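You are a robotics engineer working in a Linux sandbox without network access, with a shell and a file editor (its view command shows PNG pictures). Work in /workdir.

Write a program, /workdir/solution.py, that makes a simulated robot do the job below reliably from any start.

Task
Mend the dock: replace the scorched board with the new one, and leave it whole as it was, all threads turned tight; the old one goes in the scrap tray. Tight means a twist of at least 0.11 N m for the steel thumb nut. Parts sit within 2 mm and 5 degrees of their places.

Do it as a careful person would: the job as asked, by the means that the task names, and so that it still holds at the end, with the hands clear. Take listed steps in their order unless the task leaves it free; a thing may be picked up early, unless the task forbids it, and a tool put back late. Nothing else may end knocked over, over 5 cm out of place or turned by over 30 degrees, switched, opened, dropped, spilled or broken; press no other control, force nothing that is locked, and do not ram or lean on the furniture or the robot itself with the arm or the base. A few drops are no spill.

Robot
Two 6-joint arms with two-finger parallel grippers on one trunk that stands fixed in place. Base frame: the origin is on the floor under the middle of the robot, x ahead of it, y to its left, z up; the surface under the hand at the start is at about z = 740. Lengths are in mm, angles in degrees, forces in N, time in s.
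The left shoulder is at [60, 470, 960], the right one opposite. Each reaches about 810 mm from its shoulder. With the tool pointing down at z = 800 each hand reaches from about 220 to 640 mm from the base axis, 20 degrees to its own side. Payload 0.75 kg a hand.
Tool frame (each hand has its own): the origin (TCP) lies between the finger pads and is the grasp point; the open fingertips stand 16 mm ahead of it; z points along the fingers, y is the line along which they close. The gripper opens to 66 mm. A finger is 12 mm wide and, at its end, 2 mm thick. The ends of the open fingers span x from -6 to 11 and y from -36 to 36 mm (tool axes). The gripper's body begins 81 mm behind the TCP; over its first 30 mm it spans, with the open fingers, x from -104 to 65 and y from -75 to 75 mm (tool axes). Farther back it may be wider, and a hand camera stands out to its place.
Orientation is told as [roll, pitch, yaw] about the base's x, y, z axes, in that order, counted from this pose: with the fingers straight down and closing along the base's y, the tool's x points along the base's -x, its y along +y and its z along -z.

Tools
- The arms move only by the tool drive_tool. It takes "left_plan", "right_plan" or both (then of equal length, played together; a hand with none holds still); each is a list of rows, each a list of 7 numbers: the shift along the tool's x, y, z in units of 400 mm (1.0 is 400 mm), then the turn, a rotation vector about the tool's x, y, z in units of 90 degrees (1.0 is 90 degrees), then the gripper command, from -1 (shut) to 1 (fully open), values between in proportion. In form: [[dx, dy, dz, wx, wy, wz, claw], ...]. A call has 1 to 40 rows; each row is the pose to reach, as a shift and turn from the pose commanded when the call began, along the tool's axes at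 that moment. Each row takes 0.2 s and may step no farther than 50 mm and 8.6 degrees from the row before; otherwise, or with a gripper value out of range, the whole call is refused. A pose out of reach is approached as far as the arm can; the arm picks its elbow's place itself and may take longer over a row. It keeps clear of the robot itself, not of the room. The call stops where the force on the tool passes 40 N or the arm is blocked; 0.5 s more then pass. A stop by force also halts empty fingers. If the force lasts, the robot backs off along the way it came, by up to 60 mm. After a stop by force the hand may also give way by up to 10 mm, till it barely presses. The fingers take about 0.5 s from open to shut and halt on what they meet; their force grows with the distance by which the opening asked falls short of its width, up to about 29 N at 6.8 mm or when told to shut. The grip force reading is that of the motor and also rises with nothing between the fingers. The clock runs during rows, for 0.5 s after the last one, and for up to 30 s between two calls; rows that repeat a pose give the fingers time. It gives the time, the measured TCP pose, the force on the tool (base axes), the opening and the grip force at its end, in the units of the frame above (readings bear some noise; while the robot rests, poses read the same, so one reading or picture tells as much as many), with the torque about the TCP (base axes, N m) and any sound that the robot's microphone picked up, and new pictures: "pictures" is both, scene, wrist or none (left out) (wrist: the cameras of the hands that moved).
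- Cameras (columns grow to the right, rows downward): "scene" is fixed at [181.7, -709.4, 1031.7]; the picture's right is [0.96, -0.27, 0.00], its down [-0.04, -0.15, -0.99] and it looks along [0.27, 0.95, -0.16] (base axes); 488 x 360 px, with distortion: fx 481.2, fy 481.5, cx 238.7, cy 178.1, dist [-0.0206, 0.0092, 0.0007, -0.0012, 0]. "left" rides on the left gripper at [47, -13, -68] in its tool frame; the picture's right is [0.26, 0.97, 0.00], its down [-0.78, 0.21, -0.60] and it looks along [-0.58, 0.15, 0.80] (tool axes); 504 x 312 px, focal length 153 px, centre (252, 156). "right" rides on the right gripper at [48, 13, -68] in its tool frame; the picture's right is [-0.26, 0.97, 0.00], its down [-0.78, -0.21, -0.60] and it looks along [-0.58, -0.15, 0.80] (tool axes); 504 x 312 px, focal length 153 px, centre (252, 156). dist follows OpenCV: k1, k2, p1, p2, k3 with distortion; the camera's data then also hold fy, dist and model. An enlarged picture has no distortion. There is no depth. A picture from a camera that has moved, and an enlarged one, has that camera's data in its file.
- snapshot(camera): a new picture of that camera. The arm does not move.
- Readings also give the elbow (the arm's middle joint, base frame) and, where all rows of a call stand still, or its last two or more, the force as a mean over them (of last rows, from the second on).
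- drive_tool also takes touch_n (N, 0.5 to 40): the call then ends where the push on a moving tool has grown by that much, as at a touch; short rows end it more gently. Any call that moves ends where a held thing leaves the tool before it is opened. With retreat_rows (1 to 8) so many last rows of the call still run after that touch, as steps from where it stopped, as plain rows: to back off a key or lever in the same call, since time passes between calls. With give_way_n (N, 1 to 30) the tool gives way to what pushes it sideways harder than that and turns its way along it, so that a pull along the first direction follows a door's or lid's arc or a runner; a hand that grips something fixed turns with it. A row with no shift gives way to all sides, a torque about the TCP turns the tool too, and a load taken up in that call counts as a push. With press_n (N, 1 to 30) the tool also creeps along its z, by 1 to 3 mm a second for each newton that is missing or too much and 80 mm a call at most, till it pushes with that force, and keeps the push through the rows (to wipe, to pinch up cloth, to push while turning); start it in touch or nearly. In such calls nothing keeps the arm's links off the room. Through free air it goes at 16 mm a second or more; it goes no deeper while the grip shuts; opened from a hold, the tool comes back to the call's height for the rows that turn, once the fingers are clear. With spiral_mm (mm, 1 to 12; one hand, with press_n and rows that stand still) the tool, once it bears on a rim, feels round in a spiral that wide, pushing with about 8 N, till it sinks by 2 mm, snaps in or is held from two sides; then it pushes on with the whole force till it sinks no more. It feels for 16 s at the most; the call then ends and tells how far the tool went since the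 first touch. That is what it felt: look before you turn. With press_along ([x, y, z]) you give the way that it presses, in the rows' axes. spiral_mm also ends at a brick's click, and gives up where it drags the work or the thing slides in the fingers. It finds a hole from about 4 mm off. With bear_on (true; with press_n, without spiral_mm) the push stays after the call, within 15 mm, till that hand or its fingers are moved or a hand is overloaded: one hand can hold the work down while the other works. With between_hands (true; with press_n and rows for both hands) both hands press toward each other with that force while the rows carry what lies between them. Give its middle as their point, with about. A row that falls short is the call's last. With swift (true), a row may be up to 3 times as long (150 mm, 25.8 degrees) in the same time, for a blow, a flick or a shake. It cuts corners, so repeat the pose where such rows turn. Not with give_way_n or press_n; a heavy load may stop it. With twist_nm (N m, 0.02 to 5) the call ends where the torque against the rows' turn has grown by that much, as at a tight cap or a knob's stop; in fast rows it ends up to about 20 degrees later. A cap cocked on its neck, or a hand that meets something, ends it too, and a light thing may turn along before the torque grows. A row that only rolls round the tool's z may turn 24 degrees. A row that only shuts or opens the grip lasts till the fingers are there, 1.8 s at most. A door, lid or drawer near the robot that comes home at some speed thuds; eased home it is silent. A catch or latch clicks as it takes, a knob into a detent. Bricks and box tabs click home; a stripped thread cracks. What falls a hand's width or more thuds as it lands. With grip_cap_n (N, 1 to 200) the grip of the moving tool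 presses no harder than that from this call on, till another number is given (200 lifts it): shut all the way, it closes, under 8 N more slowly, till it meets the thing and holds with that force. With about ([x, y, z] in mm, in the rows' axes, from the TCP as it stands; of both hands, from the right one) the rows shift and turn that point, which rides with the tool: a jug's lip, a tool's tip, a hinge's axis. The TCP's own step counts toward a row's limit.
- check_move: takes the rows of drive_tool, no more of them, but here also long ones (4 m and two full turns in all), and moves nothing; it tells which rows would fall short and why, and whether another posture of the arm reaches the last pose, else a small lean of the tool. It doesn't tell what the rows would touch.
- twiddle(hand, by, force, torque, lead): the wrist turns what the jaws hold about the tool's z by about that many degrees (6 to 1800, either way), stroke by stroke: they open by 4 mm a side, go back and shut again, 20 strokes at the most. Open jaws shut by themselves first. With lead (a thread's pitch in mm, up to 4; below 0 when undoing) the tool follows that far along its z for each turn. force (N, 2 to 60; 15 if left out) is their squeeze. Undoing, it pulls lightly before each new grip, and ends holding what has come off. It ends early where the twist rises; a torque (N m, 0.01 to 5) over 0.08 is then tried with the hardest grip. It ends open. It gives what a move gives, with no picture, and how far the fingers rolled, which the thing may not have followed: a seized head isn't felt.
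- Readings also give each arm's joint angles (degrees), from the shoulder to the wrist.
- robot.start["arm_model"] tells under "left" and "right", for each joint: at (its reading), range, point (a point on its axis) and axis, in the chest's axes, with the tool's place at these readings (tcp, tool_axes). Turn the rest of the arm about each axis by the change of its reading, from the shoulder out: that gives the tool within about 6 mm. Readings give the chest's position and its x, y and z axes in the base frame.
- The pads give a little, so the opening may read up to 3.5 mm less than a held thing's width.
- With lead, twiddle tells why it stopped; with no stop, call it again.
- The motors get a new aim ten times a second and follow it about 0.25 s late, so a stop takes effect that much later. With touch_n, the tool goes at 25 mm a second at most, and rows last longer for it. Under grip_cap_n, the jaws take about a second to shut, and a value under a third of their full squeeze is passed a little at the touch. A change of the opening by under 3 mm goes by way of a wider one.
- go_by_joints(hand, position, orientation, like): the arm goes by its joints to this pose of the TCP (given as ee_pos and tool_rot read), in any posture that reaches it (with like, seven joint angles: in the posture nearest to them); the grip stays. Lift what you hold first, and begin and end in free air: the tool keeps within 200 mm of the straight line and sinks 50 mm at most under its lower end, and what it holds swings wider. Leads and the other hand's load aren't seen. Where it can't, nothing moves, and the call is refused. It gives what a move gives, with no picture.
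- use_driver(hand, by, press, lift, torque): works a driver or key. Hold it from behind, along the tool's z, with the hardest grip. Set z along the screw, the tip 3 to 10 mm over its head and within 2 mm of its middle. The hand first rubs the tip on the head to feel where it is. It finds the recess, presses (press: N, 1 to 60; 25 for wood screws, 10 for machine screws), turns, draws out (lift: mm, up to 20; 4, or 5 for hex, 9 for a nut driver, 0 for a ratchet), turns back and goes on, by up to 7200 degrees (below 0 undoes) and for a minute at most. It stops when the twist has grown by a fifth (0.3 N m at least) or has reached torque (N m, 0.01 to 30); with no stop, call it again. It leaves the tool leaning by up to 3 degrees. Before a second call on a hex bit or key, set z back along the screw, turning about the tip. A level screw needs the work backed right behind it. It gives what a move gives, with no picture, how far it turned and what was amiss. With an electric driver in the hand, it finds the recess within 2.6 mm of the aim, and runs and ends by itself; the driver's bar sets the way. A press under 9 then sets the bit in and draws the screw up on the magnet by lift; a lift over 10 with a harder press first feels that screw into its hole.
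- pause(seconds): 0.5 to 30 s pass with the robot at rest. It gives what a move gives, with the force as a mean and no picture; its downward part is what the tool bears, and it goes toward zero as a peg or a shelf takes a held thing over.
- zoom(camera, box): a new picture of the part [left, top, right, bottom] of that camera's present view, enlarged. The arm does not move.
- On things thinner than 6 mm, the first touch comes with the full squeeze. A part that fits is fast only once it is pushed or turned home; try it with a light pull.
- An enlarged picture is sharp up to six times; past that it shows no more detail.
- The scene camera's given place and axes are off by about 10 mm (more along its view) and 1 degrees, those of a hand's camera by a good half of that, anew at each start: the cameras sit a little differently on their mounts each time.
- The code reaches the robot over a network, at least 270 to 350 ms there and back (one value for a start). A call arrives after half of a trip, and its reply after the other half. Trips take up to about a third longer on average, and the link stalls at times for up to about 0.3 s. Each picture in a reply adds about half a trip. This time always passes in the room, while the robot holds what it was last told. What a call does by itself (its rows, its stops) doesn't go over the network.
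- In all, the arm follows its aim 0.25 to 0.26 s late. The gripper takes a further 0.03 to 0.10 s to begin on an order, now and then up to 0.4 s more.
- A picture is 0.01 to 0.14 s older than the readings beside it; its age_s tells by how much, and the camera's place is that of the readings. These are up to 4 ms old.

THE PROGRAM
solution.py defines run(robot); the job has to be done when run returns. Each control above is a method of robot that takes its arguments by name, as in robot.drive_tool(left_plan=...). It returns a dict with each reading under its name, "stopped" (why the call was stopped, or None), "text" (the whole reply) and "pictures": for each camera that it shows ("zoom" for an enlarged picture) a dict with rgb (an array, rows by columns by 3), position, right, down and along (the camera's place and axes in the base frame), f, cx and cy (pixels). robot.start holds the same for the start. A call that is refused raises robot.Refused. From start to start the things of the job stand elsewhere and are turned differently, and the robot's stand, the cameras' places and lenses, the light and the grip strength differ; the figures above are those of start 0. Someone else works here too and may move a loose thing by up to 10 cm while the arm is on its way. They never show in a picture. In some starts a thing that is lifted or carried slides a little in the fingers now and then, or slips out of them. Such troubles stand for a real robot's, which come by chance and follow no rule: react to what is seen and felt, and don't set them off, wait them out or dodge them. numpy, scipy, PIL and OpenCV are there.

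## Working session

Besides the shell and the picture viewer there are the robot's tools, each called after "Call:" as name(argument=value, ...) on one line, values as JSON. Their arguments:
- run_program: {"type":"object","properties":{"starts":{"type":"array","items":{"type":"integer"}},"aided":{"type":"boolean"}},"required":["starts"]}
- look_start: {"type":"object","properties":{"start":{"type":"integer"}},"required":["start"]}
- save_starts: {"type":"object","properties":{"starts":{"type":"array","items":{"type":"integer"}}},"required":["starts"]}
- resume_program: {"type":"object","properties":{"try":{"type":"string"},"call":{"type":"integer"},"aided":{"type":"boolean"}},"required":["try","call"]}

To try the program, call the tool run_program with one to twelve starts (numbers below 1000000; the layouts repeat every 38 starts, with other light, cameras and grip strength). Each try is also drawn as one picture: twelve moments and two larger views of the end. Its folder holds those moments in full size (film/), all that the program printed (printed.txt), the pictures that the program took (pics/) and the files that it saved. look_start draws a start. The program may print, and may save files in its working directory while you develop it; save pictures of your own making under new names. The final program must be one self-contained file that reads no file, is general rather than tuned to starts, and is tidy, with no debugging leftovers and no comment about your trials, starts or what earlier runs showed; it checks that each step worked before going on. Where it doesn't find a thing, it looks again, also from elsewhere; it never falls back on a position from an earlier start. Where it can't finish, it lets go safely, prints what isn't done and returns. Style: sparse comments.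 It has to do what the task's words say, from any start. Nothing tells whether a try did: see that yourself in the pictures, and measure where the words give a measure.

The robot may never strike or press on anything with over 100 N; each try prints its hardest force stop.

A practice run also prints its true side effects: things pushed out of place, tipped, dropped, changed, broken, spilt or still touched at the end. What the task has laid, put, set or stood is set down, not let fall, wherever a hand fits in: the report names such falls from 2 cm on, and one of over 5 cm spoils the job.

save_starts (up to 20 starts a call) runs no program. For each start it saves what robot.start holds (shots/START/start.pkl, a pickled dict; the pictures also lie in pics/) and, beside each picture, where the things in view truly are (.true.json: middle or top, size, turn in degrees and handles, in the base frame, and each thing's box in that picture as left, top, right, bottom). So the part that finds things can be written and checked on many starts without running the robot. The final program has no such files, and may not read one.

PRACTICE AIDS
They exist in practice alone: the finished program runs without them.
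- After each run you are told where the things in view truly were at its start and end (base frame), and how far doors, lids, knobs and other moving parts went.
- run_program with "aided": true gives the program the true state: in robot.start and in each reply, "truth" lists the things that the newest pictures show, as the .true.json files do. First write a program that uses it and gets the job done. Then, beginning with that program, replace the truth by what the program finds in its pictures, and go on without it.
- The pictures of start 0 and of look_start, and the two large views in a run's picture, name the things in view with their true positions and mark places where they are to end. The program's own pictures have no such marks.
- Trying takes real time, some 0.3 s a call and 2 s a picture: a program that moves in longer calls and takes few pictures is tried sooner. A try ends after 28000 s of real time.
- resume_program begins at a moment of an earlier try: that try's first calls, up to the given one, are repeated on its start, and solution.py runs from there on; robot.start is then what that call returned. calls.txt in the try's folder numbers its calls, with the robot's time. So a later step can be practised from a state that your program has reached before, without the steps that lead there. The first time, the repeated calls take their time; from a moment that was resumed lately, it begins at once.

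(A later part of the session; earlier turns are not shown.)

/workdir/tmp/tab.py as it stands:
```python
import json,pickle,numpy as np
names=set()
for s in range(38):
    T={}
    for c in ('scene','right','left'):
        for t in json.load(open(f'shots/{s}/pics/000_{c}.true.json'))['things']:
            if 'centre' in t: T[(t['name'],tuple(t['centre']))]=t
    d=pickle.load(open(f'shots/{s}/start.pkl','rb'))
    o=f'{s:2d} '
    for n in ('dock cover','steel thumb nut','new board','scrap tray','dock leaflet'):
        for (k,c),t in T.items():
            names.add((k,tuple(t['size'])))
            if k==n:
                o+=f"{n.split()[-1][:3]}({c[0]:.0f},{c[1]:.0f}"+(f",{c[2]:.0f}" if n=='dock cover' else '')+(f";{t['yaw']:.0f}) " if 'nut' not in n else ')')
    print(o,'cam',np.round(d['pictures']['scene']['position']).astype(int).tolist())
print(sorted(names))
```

```bash
cd /workdir; cat dev/scene.py dev/devlib.py dev/e16.py
```

```text
from arm import *  #DEV
# ---------------------------------------------------------------- where things are

TABLE_TOP, CARRY = 740.0, 810.0
ROUGH, FINE = np.array([12, 12, 6, 1.5, 1.5, 5]), np.array([4, 4, 2, 0.4, 0.4, 1.5])
CELL = 4.0
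CELLS = np.stack(np.meshgrid(np.arange(150, 750, CELL), np.arange(-400, 460, CELL), TABLE_TOP, indexing="ij"), -1)[:, :, 0]


class Part:
    """size is length, width and height; outline the height at which its colour shows."""

    def __init__(self, name, shape, colour, size, outline=0.0, seat=None):
        self.name, self.shape, self.colour, self.size, self.outline = name, shape, colour, size, outline
        self.seat, self.fitted, self.T = seat, seat is not None, None
        self.round = size[0] == size[1]

    def area(self, T, margin=0.0, z=None):
        x, y = ((s / 2 + margin) * np.linspace(-1, 1, 7) for s in self.size[:2])
        return apply(T, [(a, b, self.outline if z is None else z) for a in x for b in y])

    def covers(self, T, points, margin=0.0):
        return (np.abs(apply(inv(T), points)[..., :2]) < np.divide(self.size[:2], 2) + margin).all(-1)


class Scene:
    """What the cameras of the hands have found out; one arm at a time is over the table."""

    def __init__(self, robot):
        self.arms, self.arm = [Arm(robot, "right"), Arm(robot, "left")], None
        self.base = Part("dock base", BASE, None, (130, 56, STUD_TOP), 0, np.eye(4))
        self.cover = Part("cover", COVER, TEAL, (130, 56, 33), 22, np.eye(4))
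        self.old = Part("scorched board", OLD_BOARD, GREEN, (82, 42, 15), 1.6, pose(BOARD_SEAT * Z))
        self.new = Part("new board", NEW_BOARD, GREEN, (82, 42, 15), 1.6, pose(BOARD_SEAT * Z))
        self.tray = Part("scrap tray", TRAY, RED, (125, 85, 20), 15)
        self.nuts = [Part("thumb nut", NUT, None, (15, 15, NUT_HEIGHT), 5, pose((x, 0, COVER_TOP))) for x in STUDS]
        self.parts = [self.base, self.cover, self.old, self.new, self.tray, *self.nuts]
        self.new.fitted = False
        self.free = np.zeros(CELLS.shape[:2], bool)

    @property
    def face(self):
        return self.cover if self.cover.fitted else self.base

    def put_dock(self, T):
        for part in self.parts:
            if part.fitted:
                part.T = T @ part.seat

    def resting(self, but=None):
        return [p for p in self.parts if p.T is not None and p is not but and p is not self.arm.load]

    def around(self, part):
        return [(p.shape, p.T) for p in self.resting(part)
                if norm((p.T - part.T)[:3, 3]) < 130 and not (p.fitted and p.colour == GREEN and self.cover.fitted)]

    def park(self, arm):
        if arm.adrift:
            arm.anchor()
        arm.lag[:] = 0
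        arm.move(pose((280, arm.side * 400, 980), DOWN), 70, 66)

    def use(self, arm):
        if self.arm not in (None, arm):
            self.park(self.arm)
        self.arm = arm

    def aloft(self, T):
        """This pose of the hand, raised till the fingers and what they hold clear everything."""
        low = apply(T, TIP * Z)[2] - 8
        if self.arm.load:
            low = self.arm.load.area(T @ self.arm.held, z=0)[:, 2].min()
        return shifted(T, max(0.0, CARRY - low) * Z)

    def rise(self):
        arm = self.arm
        top = self.aloft(arm.goal)
        climb = (top - arm.goal)[2, 3]
        if climb > 3:
            arm.follow([(shifted(arm.goal, min(climb / 2, 20) * Z), 4), (top, 8)])
        if arm.adrift:
            arm.anchor()

    def travel(self, T, opening=None):
        self.rise()
        self.arm.lag[:] = 0
        self.arm.move(self.aloft(T), 20 if self.arm.load else 50, opening)

    def look(self, part, doubt, least=0.65):
        """Find a level part near its known place, and take the hand's height and slant from it."""
        arm = self.arm
        if part.round or part is self.tray:
            doubt = doubt * (1, 1, 0.3, 0.03, 0.03, 0.01 if part.round else 1)
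        shape = FITTED_COVER if part is self.cover and part.fitted else part.shape
        found = arm.see(shape, part.T, doubt, self.around(part))
        if found.merit < least or tilt_of(found.T) > 2 + 2 * doubt[3]:
            return False
        level = flat(*found.T[:2, 3], part.T[2, 3], yaw_of(found.T))
        hand = level @ inv(found.T) @ arm.T
        back = (arm.T - hand)[:3, 3] * (1, 1, 0)
        arm.correct(shifted(hand, back))
        part.T = shifted(level, back)
        if part is self.face:
            self.put_dock(part.T)
            arm.at_dock = arm.frame, arm.skew
        return True

    def visit(self, part, near, opening=None):
        """Look at a part from beside this pose of the hand; False if it is no longer there."""
        near = self.aloft(near)
        near[2, 3] = max(near[2, 3], part.T[2, 3] + part.outline + 0.6 * part.size[0])
        self.travel(self.arm.vantage(part.area(part.T, 10), near, opening), opening)
        return self.look(part, ROUGH) or self.look(part, ROUGH * 2)

    def spot(self, part, view):
        """Pick a part out of a wide view, wherever it is."""
        z = TABLE_TOP + (DOCK_HEIGHT if part.fitted else 0)
        best, eye = Fit(None), view.cam[:3, 3]
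        for middle, length, width, yaw in view.patches(part.colour, z + part.outline):
            if not (0.7 < length / part.size[0] < 1.45 and 0.6 < width / part.size[1] < 1.9):
                continue
            close = self.arm.shoot(part.area(flat(*middle, z, yaw), 22), 4)
            for flip in (0, 180):
                found = self.arm.see(part.shape, flat(*middle, z, yaw + flip), (10, 10, 10, 3, 3, 10), (), close,
                                     (40, 40, 40, 5, 5, 20))
                if part.colour == GREEN:
                    tape = sample(close.colour[YELLOW], close.project(apply(found.T, ring(-4, 4, -6, 6, 15)))[None])
                    if (tape.mean() > 0.5) != (part is self.new):
                        continue
                if tilt_of(found.T) < 14:
                    best = max(best, found, key=lambda f: f.merit)
        if best.merit < 0.65:
            return False
        where = eye + (best.T[:3, 3] - eye) * (z - eye[2]) / (best.T[2, 3] - eye[2])
        part.T = flat(*where, yaw_of(best.T))
        if part.fitted:
            self.put_dock(part.T)
        return True

    def overviews(self, arm, more=False):
        self.use(arm)
        places = [(290, 130, 0, 0), (430, 130, 0, 14)]
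        if more:
            places += [(380, 280, -80, 0), (380, 120, -80, 10), (240, 250, 0, 0), (480, 250, 0, 22)]
        for x, y, yaw, lean in places:
            self.travel(flat(x, arm.side * y, 1020, arm.side * yaw) @ pose(R=rot(-lean * Y) @ DOWN), 66)
            yield arm.shoot()

    def find(self, part):
        for arm in sorted(self.arms, key=lambda a: a is not self.arm):
            if any(self.spot(part, view) for view in self.overviews(arm, more=True)):
                return
        raise Failure(f"the {part.name} is nowhere to be seen")

    def register(self, arm):
        """Lay the arm's frame on the dock's, from three views of it."""
        known, cover = self.base.T if any(a.at_dock for a in self.arms) else None, self.cover
        lean = np.clip((norm((cover.T[:3, 3] - arm.shoulder)[:2]) - 520) / 5, 0, 28)
        over = flat(*cover.T[:3, 3], arm.bearing(cover.T))
        seen, read = [], []
        for shift in ((0, 0, 215), (0, -45, 125), (0, 45, 125), (0, 0, 105)):
            near = over @ pose((0, 0, shift[2]), rot(-lean * Y) @ DOWN)
            near = arm.vantage(cover.area(cover.T, 10), near, 66)
            self.travel(turned(near, shift[1] / 9 * Z, arm.shoulder), 66)
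            if not seen:
                self.spot(cover, arm.shoot())
            if self.look(cover, ROUGH if seen else np.array([12, 12, 25, 6, 6, 6])):
                seen.append(inv(cover.T) @ arm.T)
                read.append(arm.reading[:3, 3])
        if len(seen) < 3:
            raise Failure("the dock could not be made out")
        true, read = np.array(seen)[:, :3, 3], np.array(read)
        turn = pose(R=Rotation.align_vectors(true - true.mean(0), read - read.mean(0))[0].as_matrix())
        self.put_dock(flat(*cover.T[:3, 3], -yaw_of(turn)) if known is None else known)
        arm.adopt(self.base.T @ turn, arm.skew)
        arm.correct(self.base.T @ seen[-1])
        arm.at_dock = arm.frame, arm.skew
        print("    registered", rotvec(arm.frame), "skew", rotvec(arm.skew), "offset", (arm.T - arm.reading)[:3, 3], "left", (apply(arm.frame, read) - apply(self.base.T, true)).round(1).tolist())  #DEV

    def table_in(self, view, seed):
        """The cells that this view shows as bare table, of one piece with the seed."""
        pixels = view.project(CELLS)
        column, row = np.rint(np.clip(pixels, 0, view.size - 1)).astype(int).transpose(2, 0, 1)
        area = view.plain_areas()[row, column] * view.inside(pixels)
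        votes = np.bincount(area[seed], minlength=2)[1:]
        return (area == votes.argmax() + 1) & (votes.max() > 30)

    def survey(self):
        for arm in self.arms[::-1]:
            self.park(arm)
        for arm in self.arms:
            self.use(arm)
            for y in (240, 120, 0):
                self.travel(pose((340, arm.side * y, 860), DOWN))
                if arm.calibrate():
                    break
            if self.cover.T is None:
                self.find(self.cover)
                self.use(arm)
            self.register(arm)
            for view in self.overviews(arm):
                self.free |= self.table_in(view, self.free | self.base.covers(self.base.T, CELLS, 60))
                for part in (self.tray, self.new):
                    if part.T is None or part.T[1, 3] * arm.side > 0:
                        self.spot(part, view)
        for part in (self.tray, self.new):
            if part.T is None:
                self.find(part)

    def spots(self, part, yaws):
        """Poses for a part on bare table, and how little each is to be liked."""
        free = self.free.copy()
        for other in self.resting(part):
            free &= ~other.covers(other.T, CELLS, (38, 16) if other is self.base else 5)
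        room = cv2.distanceTransform(np.pad(free, 1).astype(np.uint8), cv2.DIST_L2, 5)[1:-1, 1:-1] * CELL
        cells = CELLS[::4, ::4][room[::4, ::4] > 25]
        poses = flat(*cells.T[:, :, None], np.asarray(yaws)).reshape(-1, 4, 4)
        spine = np.linspace(-0.5, 0.5, 3) * (part.size[0] - part.size[1])
        probes = poses[:, None, :2, 3] + spine[:, None] * poses[:, None, :2, 0]
        index = np.clip(np.rint((probes - CELLS[0, 0, :2]) / CELL).astype(int), 0, np.subtract(room.shape, 1))
        margin = room[index[..., 0], index[..., 1]].min(1) - max(0.7 * part.size[1], 20)
        cost = 2 * ramp(margin, 40, 10) + norm((poses - self.base.T)[:, :3, 3]) / 400
        return poses[margin > 10], cost[margin > 10]
from scene import *  #DEV
import pickle,base64
np.set_printoptions(precision=2,suppress=True,linewidth=200)
KEYS='frame skew goal opening lag command wanted way mount tint adrift at_dock held'.split()
TRUTH=[[]]
class Shim:
    def __init__(s,robot,start): s.robot,s.start=robot,start
    def __getattr__(s,k): return getattr(s.robot,k)
def log_call(self,control,arguments):
    r=self.reply
    LOG.append((control,self.name,{k:v for k,v in arguments.items() if "plan" not in k},{k:v for k,v in r.items() if k!="pictures"},self.T,self.goal,dict(wanted=self.wanted,command=self.command,way=self.way.copy(),lag=self.lag.copy(),reading=self.reading)))
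    if r.get('truth'): TRUTH[0]=r['truth']
    extra=[l.replace('; the commanded pose is now the measured one','') for l in r["text"].split("\n") if not l.startswith(("left_","right_","chest","time")) and "joints allow" not in l]
    f=lambda v:'('+' '.join('%.1f'%x for x in v)+')'
    say(f"  [{len(LOG)}] {r['time']} {self.name[0]}",f(apply(self.T,TIP*Z)),"e"+f(-self.error()),f(rotvec(self.T@inv(self.goal))),"F"+f(self.get("contact_force")),"Tz",self.get("wrist_torque")[2],"q7",self.get("joint angles")[6],"gap",self.gap,*extra)
def log_zoom(self,reply):
    if reply.get('truth'): TRUTH[0]=reply['truth']
    p=dict(reply['pictures']['zoom']); p['rgb']=cv2.imencode('.png',np.ascontiguousarray(p['rgb']))[1]
    LOG.append(("zoom",self.name,p,dict(mount=self.mount,gap=self.gap,tint=self.tint,truth=reply.get("truth"),reading=self.reading,fits=[]),self.T,self.goal))
_out=[]
def say(*a):
    if not _out: _out.append(open('trace.txt','w'))
    _print(*a,file=_out[0],flush=True)
_print=print
def print(*a):
    say(*a)
    if not str(a[0]).startswith('  '): _print(*a)
def restore(robot,cls):
    if not STATE: return cls(robot),0
    st=pickle.loads(base64.b64decode(STATE))
    j=cls(Shim(robot,st['start'])); LOG.extend([('old',)]*st['n'])
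    for x,d in zip(j.arms,st['arms']): x.__dict__.update(d)
    for x,d in zip(j.parts,st['parts']): x.__dict__.update(d)
    j.arm=j.arms[st['arm']]; j.free=st['free']
    return j,st['step']
def save(j,step):
    robot=j.arms[0].robot
    start={k:v for k,v in robot.start.items() if k!='pictures'}; start['pictures']={k:{**robot.start['pictures'][k],'rgb':np.zeros((312,504,3),np.uint8)} for k in ('left','right')}
    pickle.dump(dict(n=len(LOG),step=step,start=start,arm=j.arms.index(j.arm),free=j.free,parts=[{k:getattr(p,k) for k in ('T','seat','fitted')} for p in j.parts],
        arms=[{**{k:getattr(x,k) for k in KEYS},'reply':{k:v for k,v in x.reply.items() if k!='pictures'}} for x in j.arms]),open(f'state_{len(LOG)}.pkl','wb')); say('STATE',len(LOG),step,j.arm.reply['time']); tr()
def dump(): pickle.dump(LOG,open('log.pkl','wb'))
def shape_name(s):
    return next((k for k,v in globals().items() if v is s),'?')
def note(arm,shape,T,doubt,others,spread,found):
    l=next(l for l in LOG[::-1] if l[0]=='zoom')
    l[3]['fits'].append(dict(shape=shape_name(shape),T=T,doubt=doubt,spread=spread,others=[(shape_name(s),t) for s,t in others],found=found.T,score=found.score,support=found.support))
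    f=lambda v:'('+' '.join('%.1f'%x for x in v)+')'
    say(f"    <{len(LOG)}> {shape_name(shape)} {found.score:.2f} {found.support:.2f} at",f(found.T[:3,3]),'%.1f tilt %.1f'%(yaw_of(found.T),tilt_of(found.T)),'moved',f((found.T-T)[:3,3]),f(rotvec(found.T@inv(T))))
def tr():
    if TRUTH[0]: say('      TRUE',*['%s(%d %d %d;%d,%s)'%(t['name'].replace('dock ','')[:3],*t['centre'],t['yaw'],t.get('tilt')) for t in TRUTH[0] if 'centre' in t and any(n in t['name'] for n in ('nut','board','tray','base','cover'))])
def run(robot):
    j,_=restore(robot,Scene)
    try:
        j.survey(); save(j,1)
        print([(p.name,p.T[:2,3].round(),round(yaw_of(p.T))) for p in (j.base,j.new,j.tray)])
    finally: dump()
```

```bash
cd /workdir; python3 tmp/tab.py; cat tmp/r1.py; cat dev/dbg.py; cat tmp/f.py; ls runs | tail; ls runs/024_start0
```

```text
 0 cov(380,45,768;-90) nut(380,100)nut(380,-5)boa(465,-90;-156) tra(405,204;13) lea(655,-64;-95)  cam [182, -709, 1032]
 1 cov(480,95,768;-90) nut(480,150)nut(480,45)boa(372,216;71) tra(596,243;-88)  cam [185, -651, 1105]
 2 cov(430,45,768;-90) nut(430,100)nut(430,-5)boa(284,-54;-167) tra(546,79;-99)  cam [153, -771, 1089]
 3 cov(380,145,768;-90) nut(380,200)nut(380,95)boa(263,157;141) tra(495,259;-103) lea(689,88;-98)  cam [277, 788, 1360]
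 4 cov(430,95,768;-90) nut(430,150)nut(430,45)boa(394,-52;132) tra(563,113;-104)  cam [271, -626, 1356]
 5 cov(480,95,768;-90) nut(480,150)nut(480,45)boa(377,-83;175) tra(364,91;27) lea(682,42;-105)  cam [283, 678, 1356]
 6 cov(430,45,768;-90) nut(430,100)nut(430,-5)boa(472,-142;161) tra(563,112;-87)  cam [366, 614, 1347]
 7 cov(380,145,768;-90) nut(380,200)nut(380,95)boa(270,201;179) tra(504,95;-94) lea(725,117;-104)  cam [10, 760, 1351]
 8 cov(480,-55,768;-90) nut(480,0)nut(480,-105)boa(326,-202;126) tra(348,66;-174)  cam [199, 677, 1080]
 9 cov(480,-55,768;-90) nut(480,0)nut(480,-105)boa(320,12;143) tra(609,37;-77)  cam [283, -147, 1729]
10 cov(380,95,768;-90) nut(380,150)nut(380,45)boa(310,-87;-117) tra(513,102;-84)  cam [260, 826, 1060]
11 cov(430,-55,768;-90) nut(430,0)nut(430,-105)boa(278,-44;141) tra(528,39;-79)  cam [-166, 497, 1228]
12 cov(430,95,768;-90) nut(430,150)nut(430,45)boa(262,31;17) tra(548,214;-82) lea(776,56;-106)  cam [-136, -468, 1225]
13 cov(430,145,768;-90) nut(430,200)nut(430,95)boa(307,154;118) tra(541,277;-68)  cam [-41, 829, 1149]
14 cov(430,95,768;-90) nut(430,150)nut(430,45)boa(277,155;169) tra(537,181;-85)  cam [121, 341, 1701]
15 cov(430,-5,768;-90) nut(430,50)nut(430,-55)boa(540,-2;139) tra(531,131;-84)  cam [137, 591, 1314]
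16 cov(380,95,768;-90) nut(380,150)nut(380,45)boa(287,233;-87) tra(501,213;-101) lea(697,39;-97)  cam [22, 715, 1321]
17 cov(430,-5,768;-90) nut(430,50)nut(430,-55)boa(330,-146;-2) tra(307,32;-103) lea(635,-71;-81)  cam [-237, 492, 1164]
18 cov(430,95,768;-90) nut(430,150)nut(430,45)boa(294,60;27) tra(580,149;-106)  cam [-190, -458, 1125]
19 cov(530,95,768;-90) nut(530,150)nut(530,45)boa(470,-49;99) tra(403,148;-130)  cam [249, 791, 1094]
20 cov(430,45,768;-90) nut(430,100)nut(430,-5)boa(280,61;120) tra(561,200;-90)  cam [210, 67, 1717]
21 cov(480,95,768;-90) nut(480,150)nut(480,45)boa(380,70;-63) tra(530,233;-11)  cam [5, 782, 1138]
22 cov(430,-55,768;-90) nut(430,0)nut(430,-105)boa(344,-220;-118) tra(573,86;-81)  cam [162, 702, 1070]
23 cov(380,95,768;-90) nut(380,150)nut(380,45)boa(334,-82;-73) tra(505,134;-99) lea(705,15;-98)  cam [288, 730, 1338]
24 cov(380,145,768;-90) nut(380,200)nut(380,95)boa(309,288;-7) tra(485,299;-89) lea(694,32;-102)  cam [324, 1008, 1042]
25 cov(430,45,768;-90) nut(430,100)nut(430,-5)boa(279,-122;178) tra(549,170;-88) lea(736,-2;-98)  cam [382, 800, 1164]
26 cov(380,45,768;-90) nut(380,100)nut(380,-5)boa(287,184;105) tra(495,158;-84) lea(677,36;-85)  cam [198, -700, 1051]
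27 cov(380,145,768;-90) nut(380,200)nut(380,95)boa(336,-56;-68) tra(397,295;153) lea(670,139;-88)  cam [258, -608, 1033]
28 cov(480,95,768;-90) nut(480,150)nut(480,45)boa(370,-113;-116) tra(588,205;-86)  cam [287, 823, 1064]
29 cov(430,95,768;-90) nut(430,150)nut(430,45)boa(466,-72;69) tra(536,231;-76) lea(727,74;-96)  cam [164, 724, 1214]
30 cov(430,95,768;-90) nut(430,150)nut(430,45)boa(298,9;144) tra(578,234;-76)  cam [169, 916, 1106]
31 cov(480,45,768;-90) nut(480,100)nut(480,-5)boa(359,-12;113) tra(589,198;-85)  cam [-196, -413, 1035]
32 cov(380,95,768;-90) nut(380,150)nut(380,45)boa(338,-74;99) tra(328,252;-158) lea(622,3;-82)  cam [310, -696, 1055]
33 cov(380,145,768;-90) nut(380,200)nut(380,95)boa(282,-4;-21) tra(492,271;-73) lea(691,11;-82)  cam [-3, 806, 1227]
34 cov(480,45,768;-90) nut(480,100)nut(480,-5)boa(384,-70;88) tra(612,166;-94)  cam [169, -567, 1304]
35 cov(480,45,768;-90) nut(480,100)nut(480,-5)boa(332,-1;29) tra(358,168;-53)  cam [383, -688, 1242]
36 cov(330,95,768;-90) nut(330,150)nut(330,45)boa(316,-125;-168) tra(439,197;-76) lea(657,48;-79)  cam [338, -726, 1040]
37 cov(430,-55,768;-90) nut(430,0)nut(430,-105)boa(494,-192;-104) tra(461,90;23)  cam [419, -708, 1369]
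[('dock base', (130.0, 56.0, 43.0)), ('dock cover', (130.0, 56.0, 33.0)), ('dock leaflet', (420.0, 193.0, 265.0)), ('middle frame', (150.0, 128.0, 23.0)), ('new board', (82.0, 42.0, 15.0)), ('scrap tray', (125.0, 85.0, 20.0)), ('steel thumb nut', (15.0, 15.0, 11.0))]
import sys; sys.path.insert(0,'/workdir/dev')
from dbg import *
from scene import *
for run in ('024_start0','024_start9','024_start22'):
    L=load(run)
    for name in ('right','left'):
        obs=[(l[3]['reading'],inv(l[4])@f['found']) for l in L if l[0]=='zoom' and l[1]==name for f in l[3]['fits'] if f['shape']=='FITTED_COVER']
        D=[r@f for r,f in obs]
        print(run,name,'tilts',np.array([rotvec(d@flat(0,0,0,90)) for d in D]).round(1).tolist())
        m=Rotation.from_matrix([d[:3,:3] for d in D[1:]]).mean().as_matrix()
        skew=flat(0,0,0,yaw_of(m))[:3,:3]@m.T
        read=np.array([r[:3,3] for r,f in obs]); rel=np.array([skew@r[:3,:3]@apply(f,27*Z) for r,f in obs])
        print('   apparent',(read+rel-(read+rel)[-1]).round(1).tolist())
        R=Rotation.align_vectors(-(rel-rel.mean(0)),read-read.mean(0))[0]
        p=R.apply(read)+rel; print('   rot',R.as_rotvec(degrees=True),(p-p[-1]).round(1).tolist())
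ims=[]
for run in ('024_start0','024_start9','024_start22'):
    st=pickle.load(open(glob.glob(f'../runs/{run}/state_*')[0],'rb')); L=load(run)
    V=[View(l[2],l[4]@l[3]['mount'],l[3]['tint']) for l in L if l[0]=='zoom' and l[2]['f']<170 and l[4][2,3]>1000][-4:]
    for v in V:
        px=v.project(CELLS).astype(np.float32)
        im=cv2.remap(np.clip(v.rgb,0,255).astype(np.uint8)[:,:,::-1],px[...,0],px[...,1],cv2.INTER_LINEAR)
        ims.append(cv2.resize(im[::-1,::-1],None,fx=1.8,fy=1.8))
    ims.append(cv2.resize(np.dstack([st['free'][::-1,::-1].astype(np.uint8)*255]*3),None,fx=1.8,fy=1.8))
sheet(ims,5)
from vis import *
import sys,pickle,glob
sys.path.insert(0,'/workdir/tmp')
from mont import mont
np.set_printoptions(precision=2,suppress=True,linewidth=200)
def draw(view,fits=(),bodies=(),sc=1,text=''):
    im=cv2.resize(np.clip(view.rgb,0,255).astype(np.uint8)[:,:,::-1],None,fx=sc,fy=sc,interpolation=cv2.INTER_CUBIC)
    def dot(p,c):
        p=(p+0.5)*sc-0.5
        if sc>1: cv2.circle(im,(int(p[0]*16),int(p[1]*16)),12,c,-1,cv2.LINE_AA,4)
        elif 0<=p[0]<im.shape[1]-1 and 0<=p[1]<im.shape[0]-1: im[int(p[1]+.5),int(p[0]+.5)]=c
    for i,(s,T) in enumerate(bodies):
        for p in Edges(view,s,T,[b for j,b in enumerate(bodies) if j!=i],3).pixel: dot(p,(255,0,255))
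    for f in fits:
        for e,tg,q in f.matches:
            if e.view is not view: continue
            px=view.project(apply(f.T,e.points));r=((px-tg)*e.normal).sum(1)
            for p,a,b in zip(px,r,q): dot(p,(0,255,0) if abs(a)<1.2 and b>.15 else (0,0,255))
    cv2.putText(im,text,(3,12),0,0.42,(0,0,0),3);cv2.putText(im,text,(3,12),0,0.42,(0,255,255),1)
    return im
def bundle(build,par,obs,free=None,reach=3,prior=1.0):
    """obs: list of (list of (view,kwargs,others)), T; one GN step on par, poses marginalised"""
    keys=list(free or par); H=np.eye(len(keys))*prior; g=np.zeros(len(keys)); cache={}
    def shapes(kw):
        k=tuple(kw.items())
        if k not in cache: cache[k]=[build(**par,**kw)]+[build(**{**par,n:par[n]+1e-3},**kw) for n in keys]
        return cache[k]
    allr=[];sc=[]
    for o in obs:
        T=o['T']
        for it in range(2):
            Js=[];rs=[];ws=[]
            for v,kw,oth in o['views']:
                S=shapes(kw);e=Edges(v,S[0],T,oth,3)
                if not len(e.pixel): continue
                off,q=e.search(reach);tg=e.pixel+e.normal*off[:,None]
                res=lambda s,T:((v.project(apply(T,s.at(e.edge,e.t)))-tg)*e.normal).sum(1)
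                r=res(S[0],T)
                Js.append(np.stack([(res(S[0],T@pose(d[:3]*.01,rot(d[3:]*.01)))-r)/.01 for d in np.eye(6)]+[(res(s,T)-r)/1e-3 for s in S[1:]],1))
                rs.append(r);ws.append(q*np.clip(1-(r/(reach*1.0))**2,0,1)**2)
            J=np.vstack(Js);r=np.concatenate(rs);w=np.concatenate(ws)
            A=J.T@(J*w[:,None]);b=J.T@(w*r)
            pr=np.array(o.get('prior',[1e-3]*6));aw=inv(o.get('T0',T))@T
            A[:6,:6]+=np.diag(pr);b[:6]+=pr*np.r_[aw[:3,3],rotvec(aw)]
            Ai=np.linalg.inv(A[:6,:6]);d=-Ai@b[:6]
            if it==0: T=T@pose(d[:3],rot(d[3:]))
        o['tmp']=(T,Ai,A[:6,6:],b[:6])
        H+=A[6:,6:]-A[6:,:6]@Ai@A[:6,6:];g+=b[6:]-A[6:,:6]@Ai@b[:6]
        allr.append(np.sqrt((w*r*r).sum()/w.sum()));sc.append(((abs(r)<1.2)&(w>.1)).mean());o['score']=sc[-1]
    dp=-np.linalg.solve(H,g)
    for o in obs:
        T,Ai,B,b=o['tmp'];d=-Ai@(b+B@dp);o['T']=T@pose(d[:3],rot(d[3:]))
    par=dict(par)
    for k,x in zip(keys,dp): par[k]=round(float(par[k]+x),3)
    print('rms %.3f score %.3f'%(np.mean(allr),np.mean(sc)))
    return par
def load(run):
    L=pickle.load(open(f'/workdir/runs/{run}/log.pkl','rb'))
    for l in L:
        if l[0]=='zoom' and l[2]['rgb'].ndim<3: l[2]['rgb']=cv2.imdecode(l[2]['rgb'],1)
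    return L
def view_of(l):
    return View(l[2],l[3]['mount'],l[3]['tint'])
def sheet(ims,cols,path='/workdir/tmp/a.png'):
    h=max(i.shape[0] for i in ims);w=max(i.shape[1] for i in ims)
    out=np.zeros((h*(-(-len(ims)//cols)),w*cols,3),np.uint8)
    for k,i in enumerate(ims): out[k//cols*h:k//cols*h+i.shape[0],k%cols*w:k%cols*w+i.shape[1]]=i
    cv2.imwrite(path,out)

def rect(view,T,z,xr,yr,s=5,grid=10):
    xs=np.arange(xr[0],xr[1],1/s);ys=np.arange(yr[1],yr[0],-1/s)
    P=np.stack([*np.meshgrid(xs,ys),np.full((len(ys),len(xs)),float(z))],-1)
    px=view.project(apply(T,P)).astype(np.float32)
    im=cv2.remap(np.clip(view.rgb,0,255).astype(np.uint8)[:,:,::-1],px[...,0],px[...,1],cv2.INTER_CUBIC)
    for x in range(int(np.ceil(xr[0]/grid))*grid,int(xr[1]),grid):
        cv2.putText(im,str(x),(int((x-xr[0])*s)-8,10),0,.33,(0,255,255),1)
        for y in range(int(np.ceil(yr[0]/grid))*grid,int(yr[1]),grid):
            cv2.drawMarker(im,(int((x-xr[0])*s),int((yr[1]-y)*s)),(0,0,255),cv2.MARKER_CROSS,5)
            cv2.putText(im,str(y),(0,int((yr[1]-y)*s)+3),0,.33,(0,255,255),1)
    return im
import sys; sys.path.insert(0,'/workdir/dev')
from dbg import *
import models
from models import *
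L=load(sys.argv[1]); cols=int(sys.argv[2]); sc=float(sys.argv[3])
idx=[]
for a in sys.argv[4:]:
    if '-' in a: x,y=a.split('-'); idx+=list(range(int(x),min(len(L),int(y))+1))
    else: idx.append(int(a))
ims=[]
for i in idx:
    l=L[i-1]
    if l[0]!='zoom': continue
    v=View(l[2],l[4]@l[3]['mount'],l[3]['tint']); fits=[]; txt=str(i)
    for f in l[3]['fits']:
        if not hasattr(models,f['shape']): continue
        s=getattr(models,f['shape']); oth=[(fingers(l[3]['gap']),l[4])]+[(getattr(models,n),t) for n,t in f['others'] if hasattr(models,n)]
        e=Edges(v,s,f['found'],oth,3)
        if not len(e.pixel): continue
        off,q=e.search(2); F=Fit(f['found']); F.matches=[(e,e.pixel+e.normal*off[:,None],q)]; fits.append(F)
        txt+=' %s %.2f %.2f'%(f['shape'],f['score'],f['support'])
    ims.append(draw(v,fits,sc=sc,text=txt))
sheet(ims,cols)
018_start3
019_start3
020_start3
021_start3
022_start3
023_start3
024_start0
024_start19
024_start22
024_start9
calls.txt
film
film.png
log.pkl
pics
printed.txt
solution.py
state_58.pkl
trace.txt
```

```bash
cd /workdir; cat runs/024_start0/trace.txt | cut -c1-200; cat runs/024_start0/printed.txt
```

```text
  [1] 1.0 l (404.5 279.7 968.3) e(0.8 0.2 -1.1) (-0.0 -0.2 -0.0) F(3.5 -2.4 1.7) Tz 0.0 q7 28.8 gap 65.9
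  [2] 3.2 l (280.6 398.9 964.8) e(0.6 -1.1 0.8) (-0.0 -0.2 -0.3) F(3.1 -1.3 1.6) Tz 0.0 q7 17.7 gap 65.9
  [3] 4.3 r (391.9 -140.2 957.4) e(-0.1 -0.1 0.3) (0.0 0.0 0.0) F(0.0 0.0 -0.2) Tz 0.02 q7 44.6 gap 65.9
  [4] 7.3 r (280.4 -399.1 965.2) e(0.4 0.9 1.2) (0.2 -0.3 -0.1) F(3.1 1.4 1.1) Tz 0.0 q7 17.7 gap 65.9
  [5] 9.6 r (335.5 -244.5 842.3) e(-4.5 -4.5 -1.7) (-0.6 0.4 0.1) F(-2.8 -2.4 1.5) Tz -0.01 q7 39.4 gap 65.9
  [6] 11.1 r (336.6 -242.8 841.7) e(-3.4 -2.8 -2.3) (-0.4 0.4 -0.3) F(-2.5 -1.8 0.3) Tz 0.01 q7 39.7 gap 33.9
  [8] 13.1 r (336.7 -242.3 841.8) e(-3.3 -2.3 -2.2) (-0.3 0.5 -0.3) F(-1.6 0.1 0.2) Tz -0.01 q7 39.6 gap 62.1
    mount 1.0 0.9999998463175025 [ 0.45  4.49 -1.21] [ 0.35  0.15 -0.68]
  [10] 16.0 r (288.3 -132.0 999.9) e(-1.7 -2.0 -4.1) (-0.4 0.3 -0.1) F(0.1 0.5 -2.4) Tz 0.04 q7 56.0 gap 65.9
    <12> COVER 0.43 0.40 at (621.5 -180.3 760.8) 82.1 tilt 4.7 moved (-1.3 6.2 8.8) (-2.5 -3.9 -2.8)
    <12> COVER 0.37 0.36 at (614.9 -181.4 766.2) -91.2 tilt 3.0 moved (-7.9 5.1 14.2) (2.8 1.0 3.9)
    <13> COVER 0.42 0.26 at (672.6 -23.8 743.4) 73.0 tilt 6.8 moved (23.0 6.9 -8.6) (5.8 -3.6 8.3)
    <13> COVER 0.74 0.57 at (668.9 -28.7 744.2) -107.8 tilt 6.8 moved (19.3 1.9 -7.8) (5.5 -4.0 7.5)
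    <14> COVER 0.61 0.59 at (387.0 60.3 753.4) 91.3 tilt 1.5 moved (7.9 4.1 1.4) (0.9 -1.1 0.0)
    <14> COVER 0.94 0.88 at (378.1 54.1 754.6) -88.8 tilt 1.0 moved (-1.0 -2.1 2.6) (0.5 -0.9 -0.1)
  [15] 21.3 r (338.8 15.4 945.4) e(-3.1 -4.6 -6.5) (-0.7 0.5 0.2) F(-3.1 -6.2 -1.2) Tz 0.01 q7 1.5 gap 65.9
    <17> COVER 0.56 0.43 at (661.0 -48.6 763.9) 64.6 tilt 3.0 moved (-6.0 -0.6 11.9) (2.2 -2.1 1.2)
    <17> COVER 0.66 0.69 at (653.8 -53.2 763.7) -118.6 tilt 5.5 moved (-13.2 -5.2 11.7) (-3.7 -4.1 -2.0)
    <18> COVER 0.32 0.21 at (646.3 -163.6 741.1) 167.9 tilt 6.1 moved (8.2 3.5 -10.9) (-3.2 5.2 -5.4)
    <18> COVER 0.32 0.23 at (638.0 -167.3 746.1) -12.9 tilt 6.7 moved (-0.1 -0.2 -5.9) (-3.5 5.7 -6.2)
    <19> COVER 0.55 0.51 at (389.3 54.8 752.9) 91.3 tilt 1.7 moved (9.1 2.8 0.9) (0.4 -1.6 0.5)
    <19> COVER 0.94 0.88 at (380.8 49.2 753.2) -88.9 tilt 1.2 moved (0.6 -2.7 1.2) (-0.0 -1.2 0.3)
    <20> FITTED_COVER 0.98 0.91 at (380.9 49.3 752.8) -88.8 tilt 1.2 moved (-0.4 -0.4 0.8) (0.2 -1.2 0.1)
  [21] 26.8 r (405.1 8.1 858.0) e(-0.1 -3.6 -3.9) (-0.6 0.3 0.2) F(-2.3 -3.5 -0.2) Tz -0.01 q7 1.1 gap 65.9
    <22> FITTED_COVER 0.99 0.96 at (377.7 48.2 755.0) -88.5 tilt 1.1 moved (1.3 -0.3 3.0) (-0.1 -1.1 0.3)
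  [23] 28.9 r (312.4 65.1 855.8) e(-3.9 0.8 -6.1) (-0.3 0.5 0.4) F(3.8 7.9 -1.6) Tz 0.01 q7 2.3 gap 65.9
    <24> FITTED_COVER 0.97 0.97 at (374.6 52.0 748.0) -88.6 tilt 1.0 moved (-0.9 3.6 -4.0) (0.4 0.9 -0.1)
  [25] 30.8 r (343.3 39.0 842.1) e(1.4 -0.9 0.2) (-0.0 0.0 -0.4) F(4.4 7.5 -1.2) Tz 0.01 q7 4.5 gap 65.9
    <26> FITTED_COVER 0.99 0.98 at (376.9 49.1 752.3) -88.7 tilt 0.2 moved (0.3 -2.0 0.3) (-0.1 0.2 -0.0)
    registered [-0.4   0.88 -0.  ] skew [-0.43  1.15 -1.02] offset [-0.25  0.65 -0.94] left [[1.1, 0.0, -0.9], [-0.8, 0.5, 1.7], [-0.8, 1.3, -0.2], [-0.0, -0.0, -0.0]]
  [27] 34.0 r (291.7 -128.2 1005.1) e(1.7 1.8 1.1) (0.5 -0.6 -0.0) F(4.0 5.1 0.7) Tz 0.04 q7 55.5 gap 65.9
    <29> TRAY 0.90 0.79 at (400.1 205.4 751.3) 14.1 tilt 1.1 moved (-6.0 -10.3 11.3) (1.0 0.5 0.2)
    <29> TRAY 0.90 0.80 at (400.3 205.8 751.0) -166.0 tilt 1.1 moved (-5.9 -9.9 11.0) (1.1 0.4 0.1)
    <30> NEW_BOARD 0.74 0.66 at (466.6 -79.9 740.4) 24.7 tilt 0.7 moved (1.8 0.9 0.4) (0.7 -0.1 -0.2)
    <30> NEW_BOARD 0.94 0.92 at (466.6 -79.9 740.6) -155.2 tilt 0.6 moved (1.7 0.9 0.6) (0.6 -0.1 -0.2)
  [31] 37.5 r (433.1 -134.3 999.1) e(-0.7 -4.3 -5.3) (-0.5 0.7 -0.2) F(-3.8 -4.7 -1.7) Tz -0.01 q7 46.9 gap 65.9
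    <33> NEW_BOARD 0.37 0.32 at (1009.5 -29.0 735.5) 169.1 tilt 1.6 moved (-12.0 -9.2 -4.5) (1.5 -0.3 -8.2)
    <33> NEW_BOARD 0.44 0.39 at (1012.1 -27.8 733.0) -10.1 tilt 2.6 moved (-9.3 -8.0 -7.0) (2.4 1.0 -7.3)
    <34> NEW_BOARD 0.73 0.64 at (464.4 -85.1 738.5) 24.9 tilt 0.3 moved (0.3 -0.1 -1.5) (-0.1 0.2 -0.0)
    <34> NEW_BOARD 0.97 0.97 at (464.4 -85.1 738.6) -155.1 tilt 0.2 moved (0.3 -0.1 -1.4) (-0.2 0.2 -0.0)
  [35] 42.8 r (281.5 -400.6 965.4) e(1.5 -0.6 1.4) (-0.0 -0.4 0.2) F(3.5 0.5 1.5) Tz -0.02 q7 16.0 gap 65.9
  [36] 45.1 l (336.3 242.9 841.6) e(-3.7 2.9 -2.4) (0.4 0.3 -0.2) F(-2.4 2.1 -0.1) Tz -0.02 q7 39.3 gap 65.9
  [37] 46.5 l (337.0 242.2 840.2) e(-3.0 2.2 -3.8) (0.4 0.3 0.2) F(-2.1 1.2 1.3) Tz -0.02 q7 39.7 gap 33.9
  [39] 48.6 l (337.2 241.9 840.4) e(-2.8 1.9 -3.6) (0.4 0.3 0.2) F(-1.7 2.3 1.3) Tz 0.0 q7 39.7 gap 62.1
    mount 0.9952153110047847 0.9829875835288084 [-6.75  5.54  6.92] [ 0.28 -0.49  0.28]
  [41] 52.5 l (374.9 49.6 947.0) e(-2.6 0.7 -4.0) (0.5 0.4 -0.1) F(-4.3 7.0 -1.8) Tz 0.03 q7 0.0 gap 65.9
    <43> COVER 0.28 0.18 at (610.5 -231.3 754.2) 84.7 tilt 3.8 moved (8.1 14.6 2.2) (-1.0 -3.7 -0.6)
    <43> COVER 0.38 0.20 at (592.4 -220.1 769.2) -93.5 tilt 1.0 moved (-10.0 25.8 17.2) (0.8 0.6 1.3)
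    <44> COVER 0.49 0.45 at (628.5 -95.8 758.8) 58.4 tilt 2.9 moved (1.6 -5.4 6.8) (-1.0 2.7 -2.2)
    <44> COVER 0.66 0.50 at (642.1 -98.5 748.5) -118.5 tilt 8.1 moved (15.3 -8.2 -3.5) (-4.1 -7.0 0.9)
    <45> COVER 0.53 0.53 at (381.9 40.0 753.9) 89.1 tilt 2.4 moved (6.4 0.9 1.9) (1.7 1.7 0.3)
    <45> COVER 0.96 0.94 at (374.5 39.4 751.9) -91.5 tilt 1.7 moved (-1.0 0.3 -0.1) (-1.1 1.3 -0.2)
    <46> FITTED_COVER 1.00 0.99 at (374.5 39.5 751.7) -91.5 tilt 1.8 moved (0.0 0.0 -0.3) (-1.1 1.3 -0.0)
  [47] 58.1 l (340.2 22.5 862.2) e(0.6 -0.4 1.2) (-0.0 -0.1 0.0) F(1.2 -0.5 1.8) Tz -0.02 q7 -1.2 gap 65.9
    <48> FITTED_COVER 1.00 0.99 at (380.1 43.8 753.3) -90.9 tilt 0.4 moved (0.7 0.1 1.3) (0.0 -0.4 0.5)
  [49] 60.0 l (415.8 81.6 858.5) e(2.8 3.4 -2.5) (-0.0 0.2 0.2) F(-1.4 1.8 0.6) Tz -0.01 q7 -1.4 gap 65.9
    <50> FITTED_COVER 0.99 0.99 at (380.5 45.6 751.1) -90.9 tilt 0.8 moved (1.3 1.9 -0.9) (-0.5 0.6 -0.0)
  [51] 62.0 l (376.1 47.2 841.4) e(-1.4 -1.8 0.4) (0.0 -0.2 -0.4) F(0.6 -0.3 0.7) Tz 0.01 q7 -1.6 gap 65.9
    <52> FITTED_COVER 1.00 1.00 at (380.4 45.1 753.7) -90.9 tilt 0.5 moved (-1.4 -1.6 1.7) (0.3 -0.3 0.1)
    registered [-0.24 -0.12  0.78] skew [ 1.29 -1.16  1.18] offset [-2.59  4.72 -0.73] left [[-0.5, -0.3, -1.2], [-0.8, -0.4, -0.1], [2.2, 2.0, -1.8], [0.0, 0.0, -0.0]]
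  [53] 64.8 l (291.8 128.1 1005.0) e(1.8 -1.9 1.0) (-0.3 -0.2 -0.1) F(3.0 -4.1 -0.2) Tz 0.03 q7 53.5 gap 65.9
    <55> TRAY 0.95 0.92 at (398.2 203.4 742.5) 12.7 tilt 2.7 moved (-0.9 -2.3 2.5) (-0.5 -2.6 -2.3)
    <55> TRAY 0.95 0.92 at (398.2 203.4 742.6) -167.3 tilt 2.7 moved (-1.0 -2.3 2.6) (-0.5 -2.6 -2.3)
  [56] 67.7 l (431.9 133.6 1000.3) e(-2.0 3.6 -4.2) (0.3 0.7 -0.1) F(-4.7 4.7 -1.7) Tz 0.01 q7 45.1 gap 65.9
    <58> TRAY 0.88 0.83 at (399.9 209.9 743.3) 13.4 tilt 1.4 moved (-10.4 -3.1 3.3) (1.1 1.0 0.1)
    <58> TRAY 0.90 0.87 at (399.8 209.9 743.4) -166.7 tilt 1.3 moved (-10.5 -3.1 3.4) (1.0 0.8 0.1)
STATE 58 1 67.7
[('dock base', array([377.,  49.]), -90), ('new board', array([464., -85.]), -155), ('scrap tray', array([400., 211.]), -167)]
[('dock base', array([377.,  49.]), -90), ('new board', array([464., -85.]), -155), ('scrap tray', array([400., 211.]), -167)]
```

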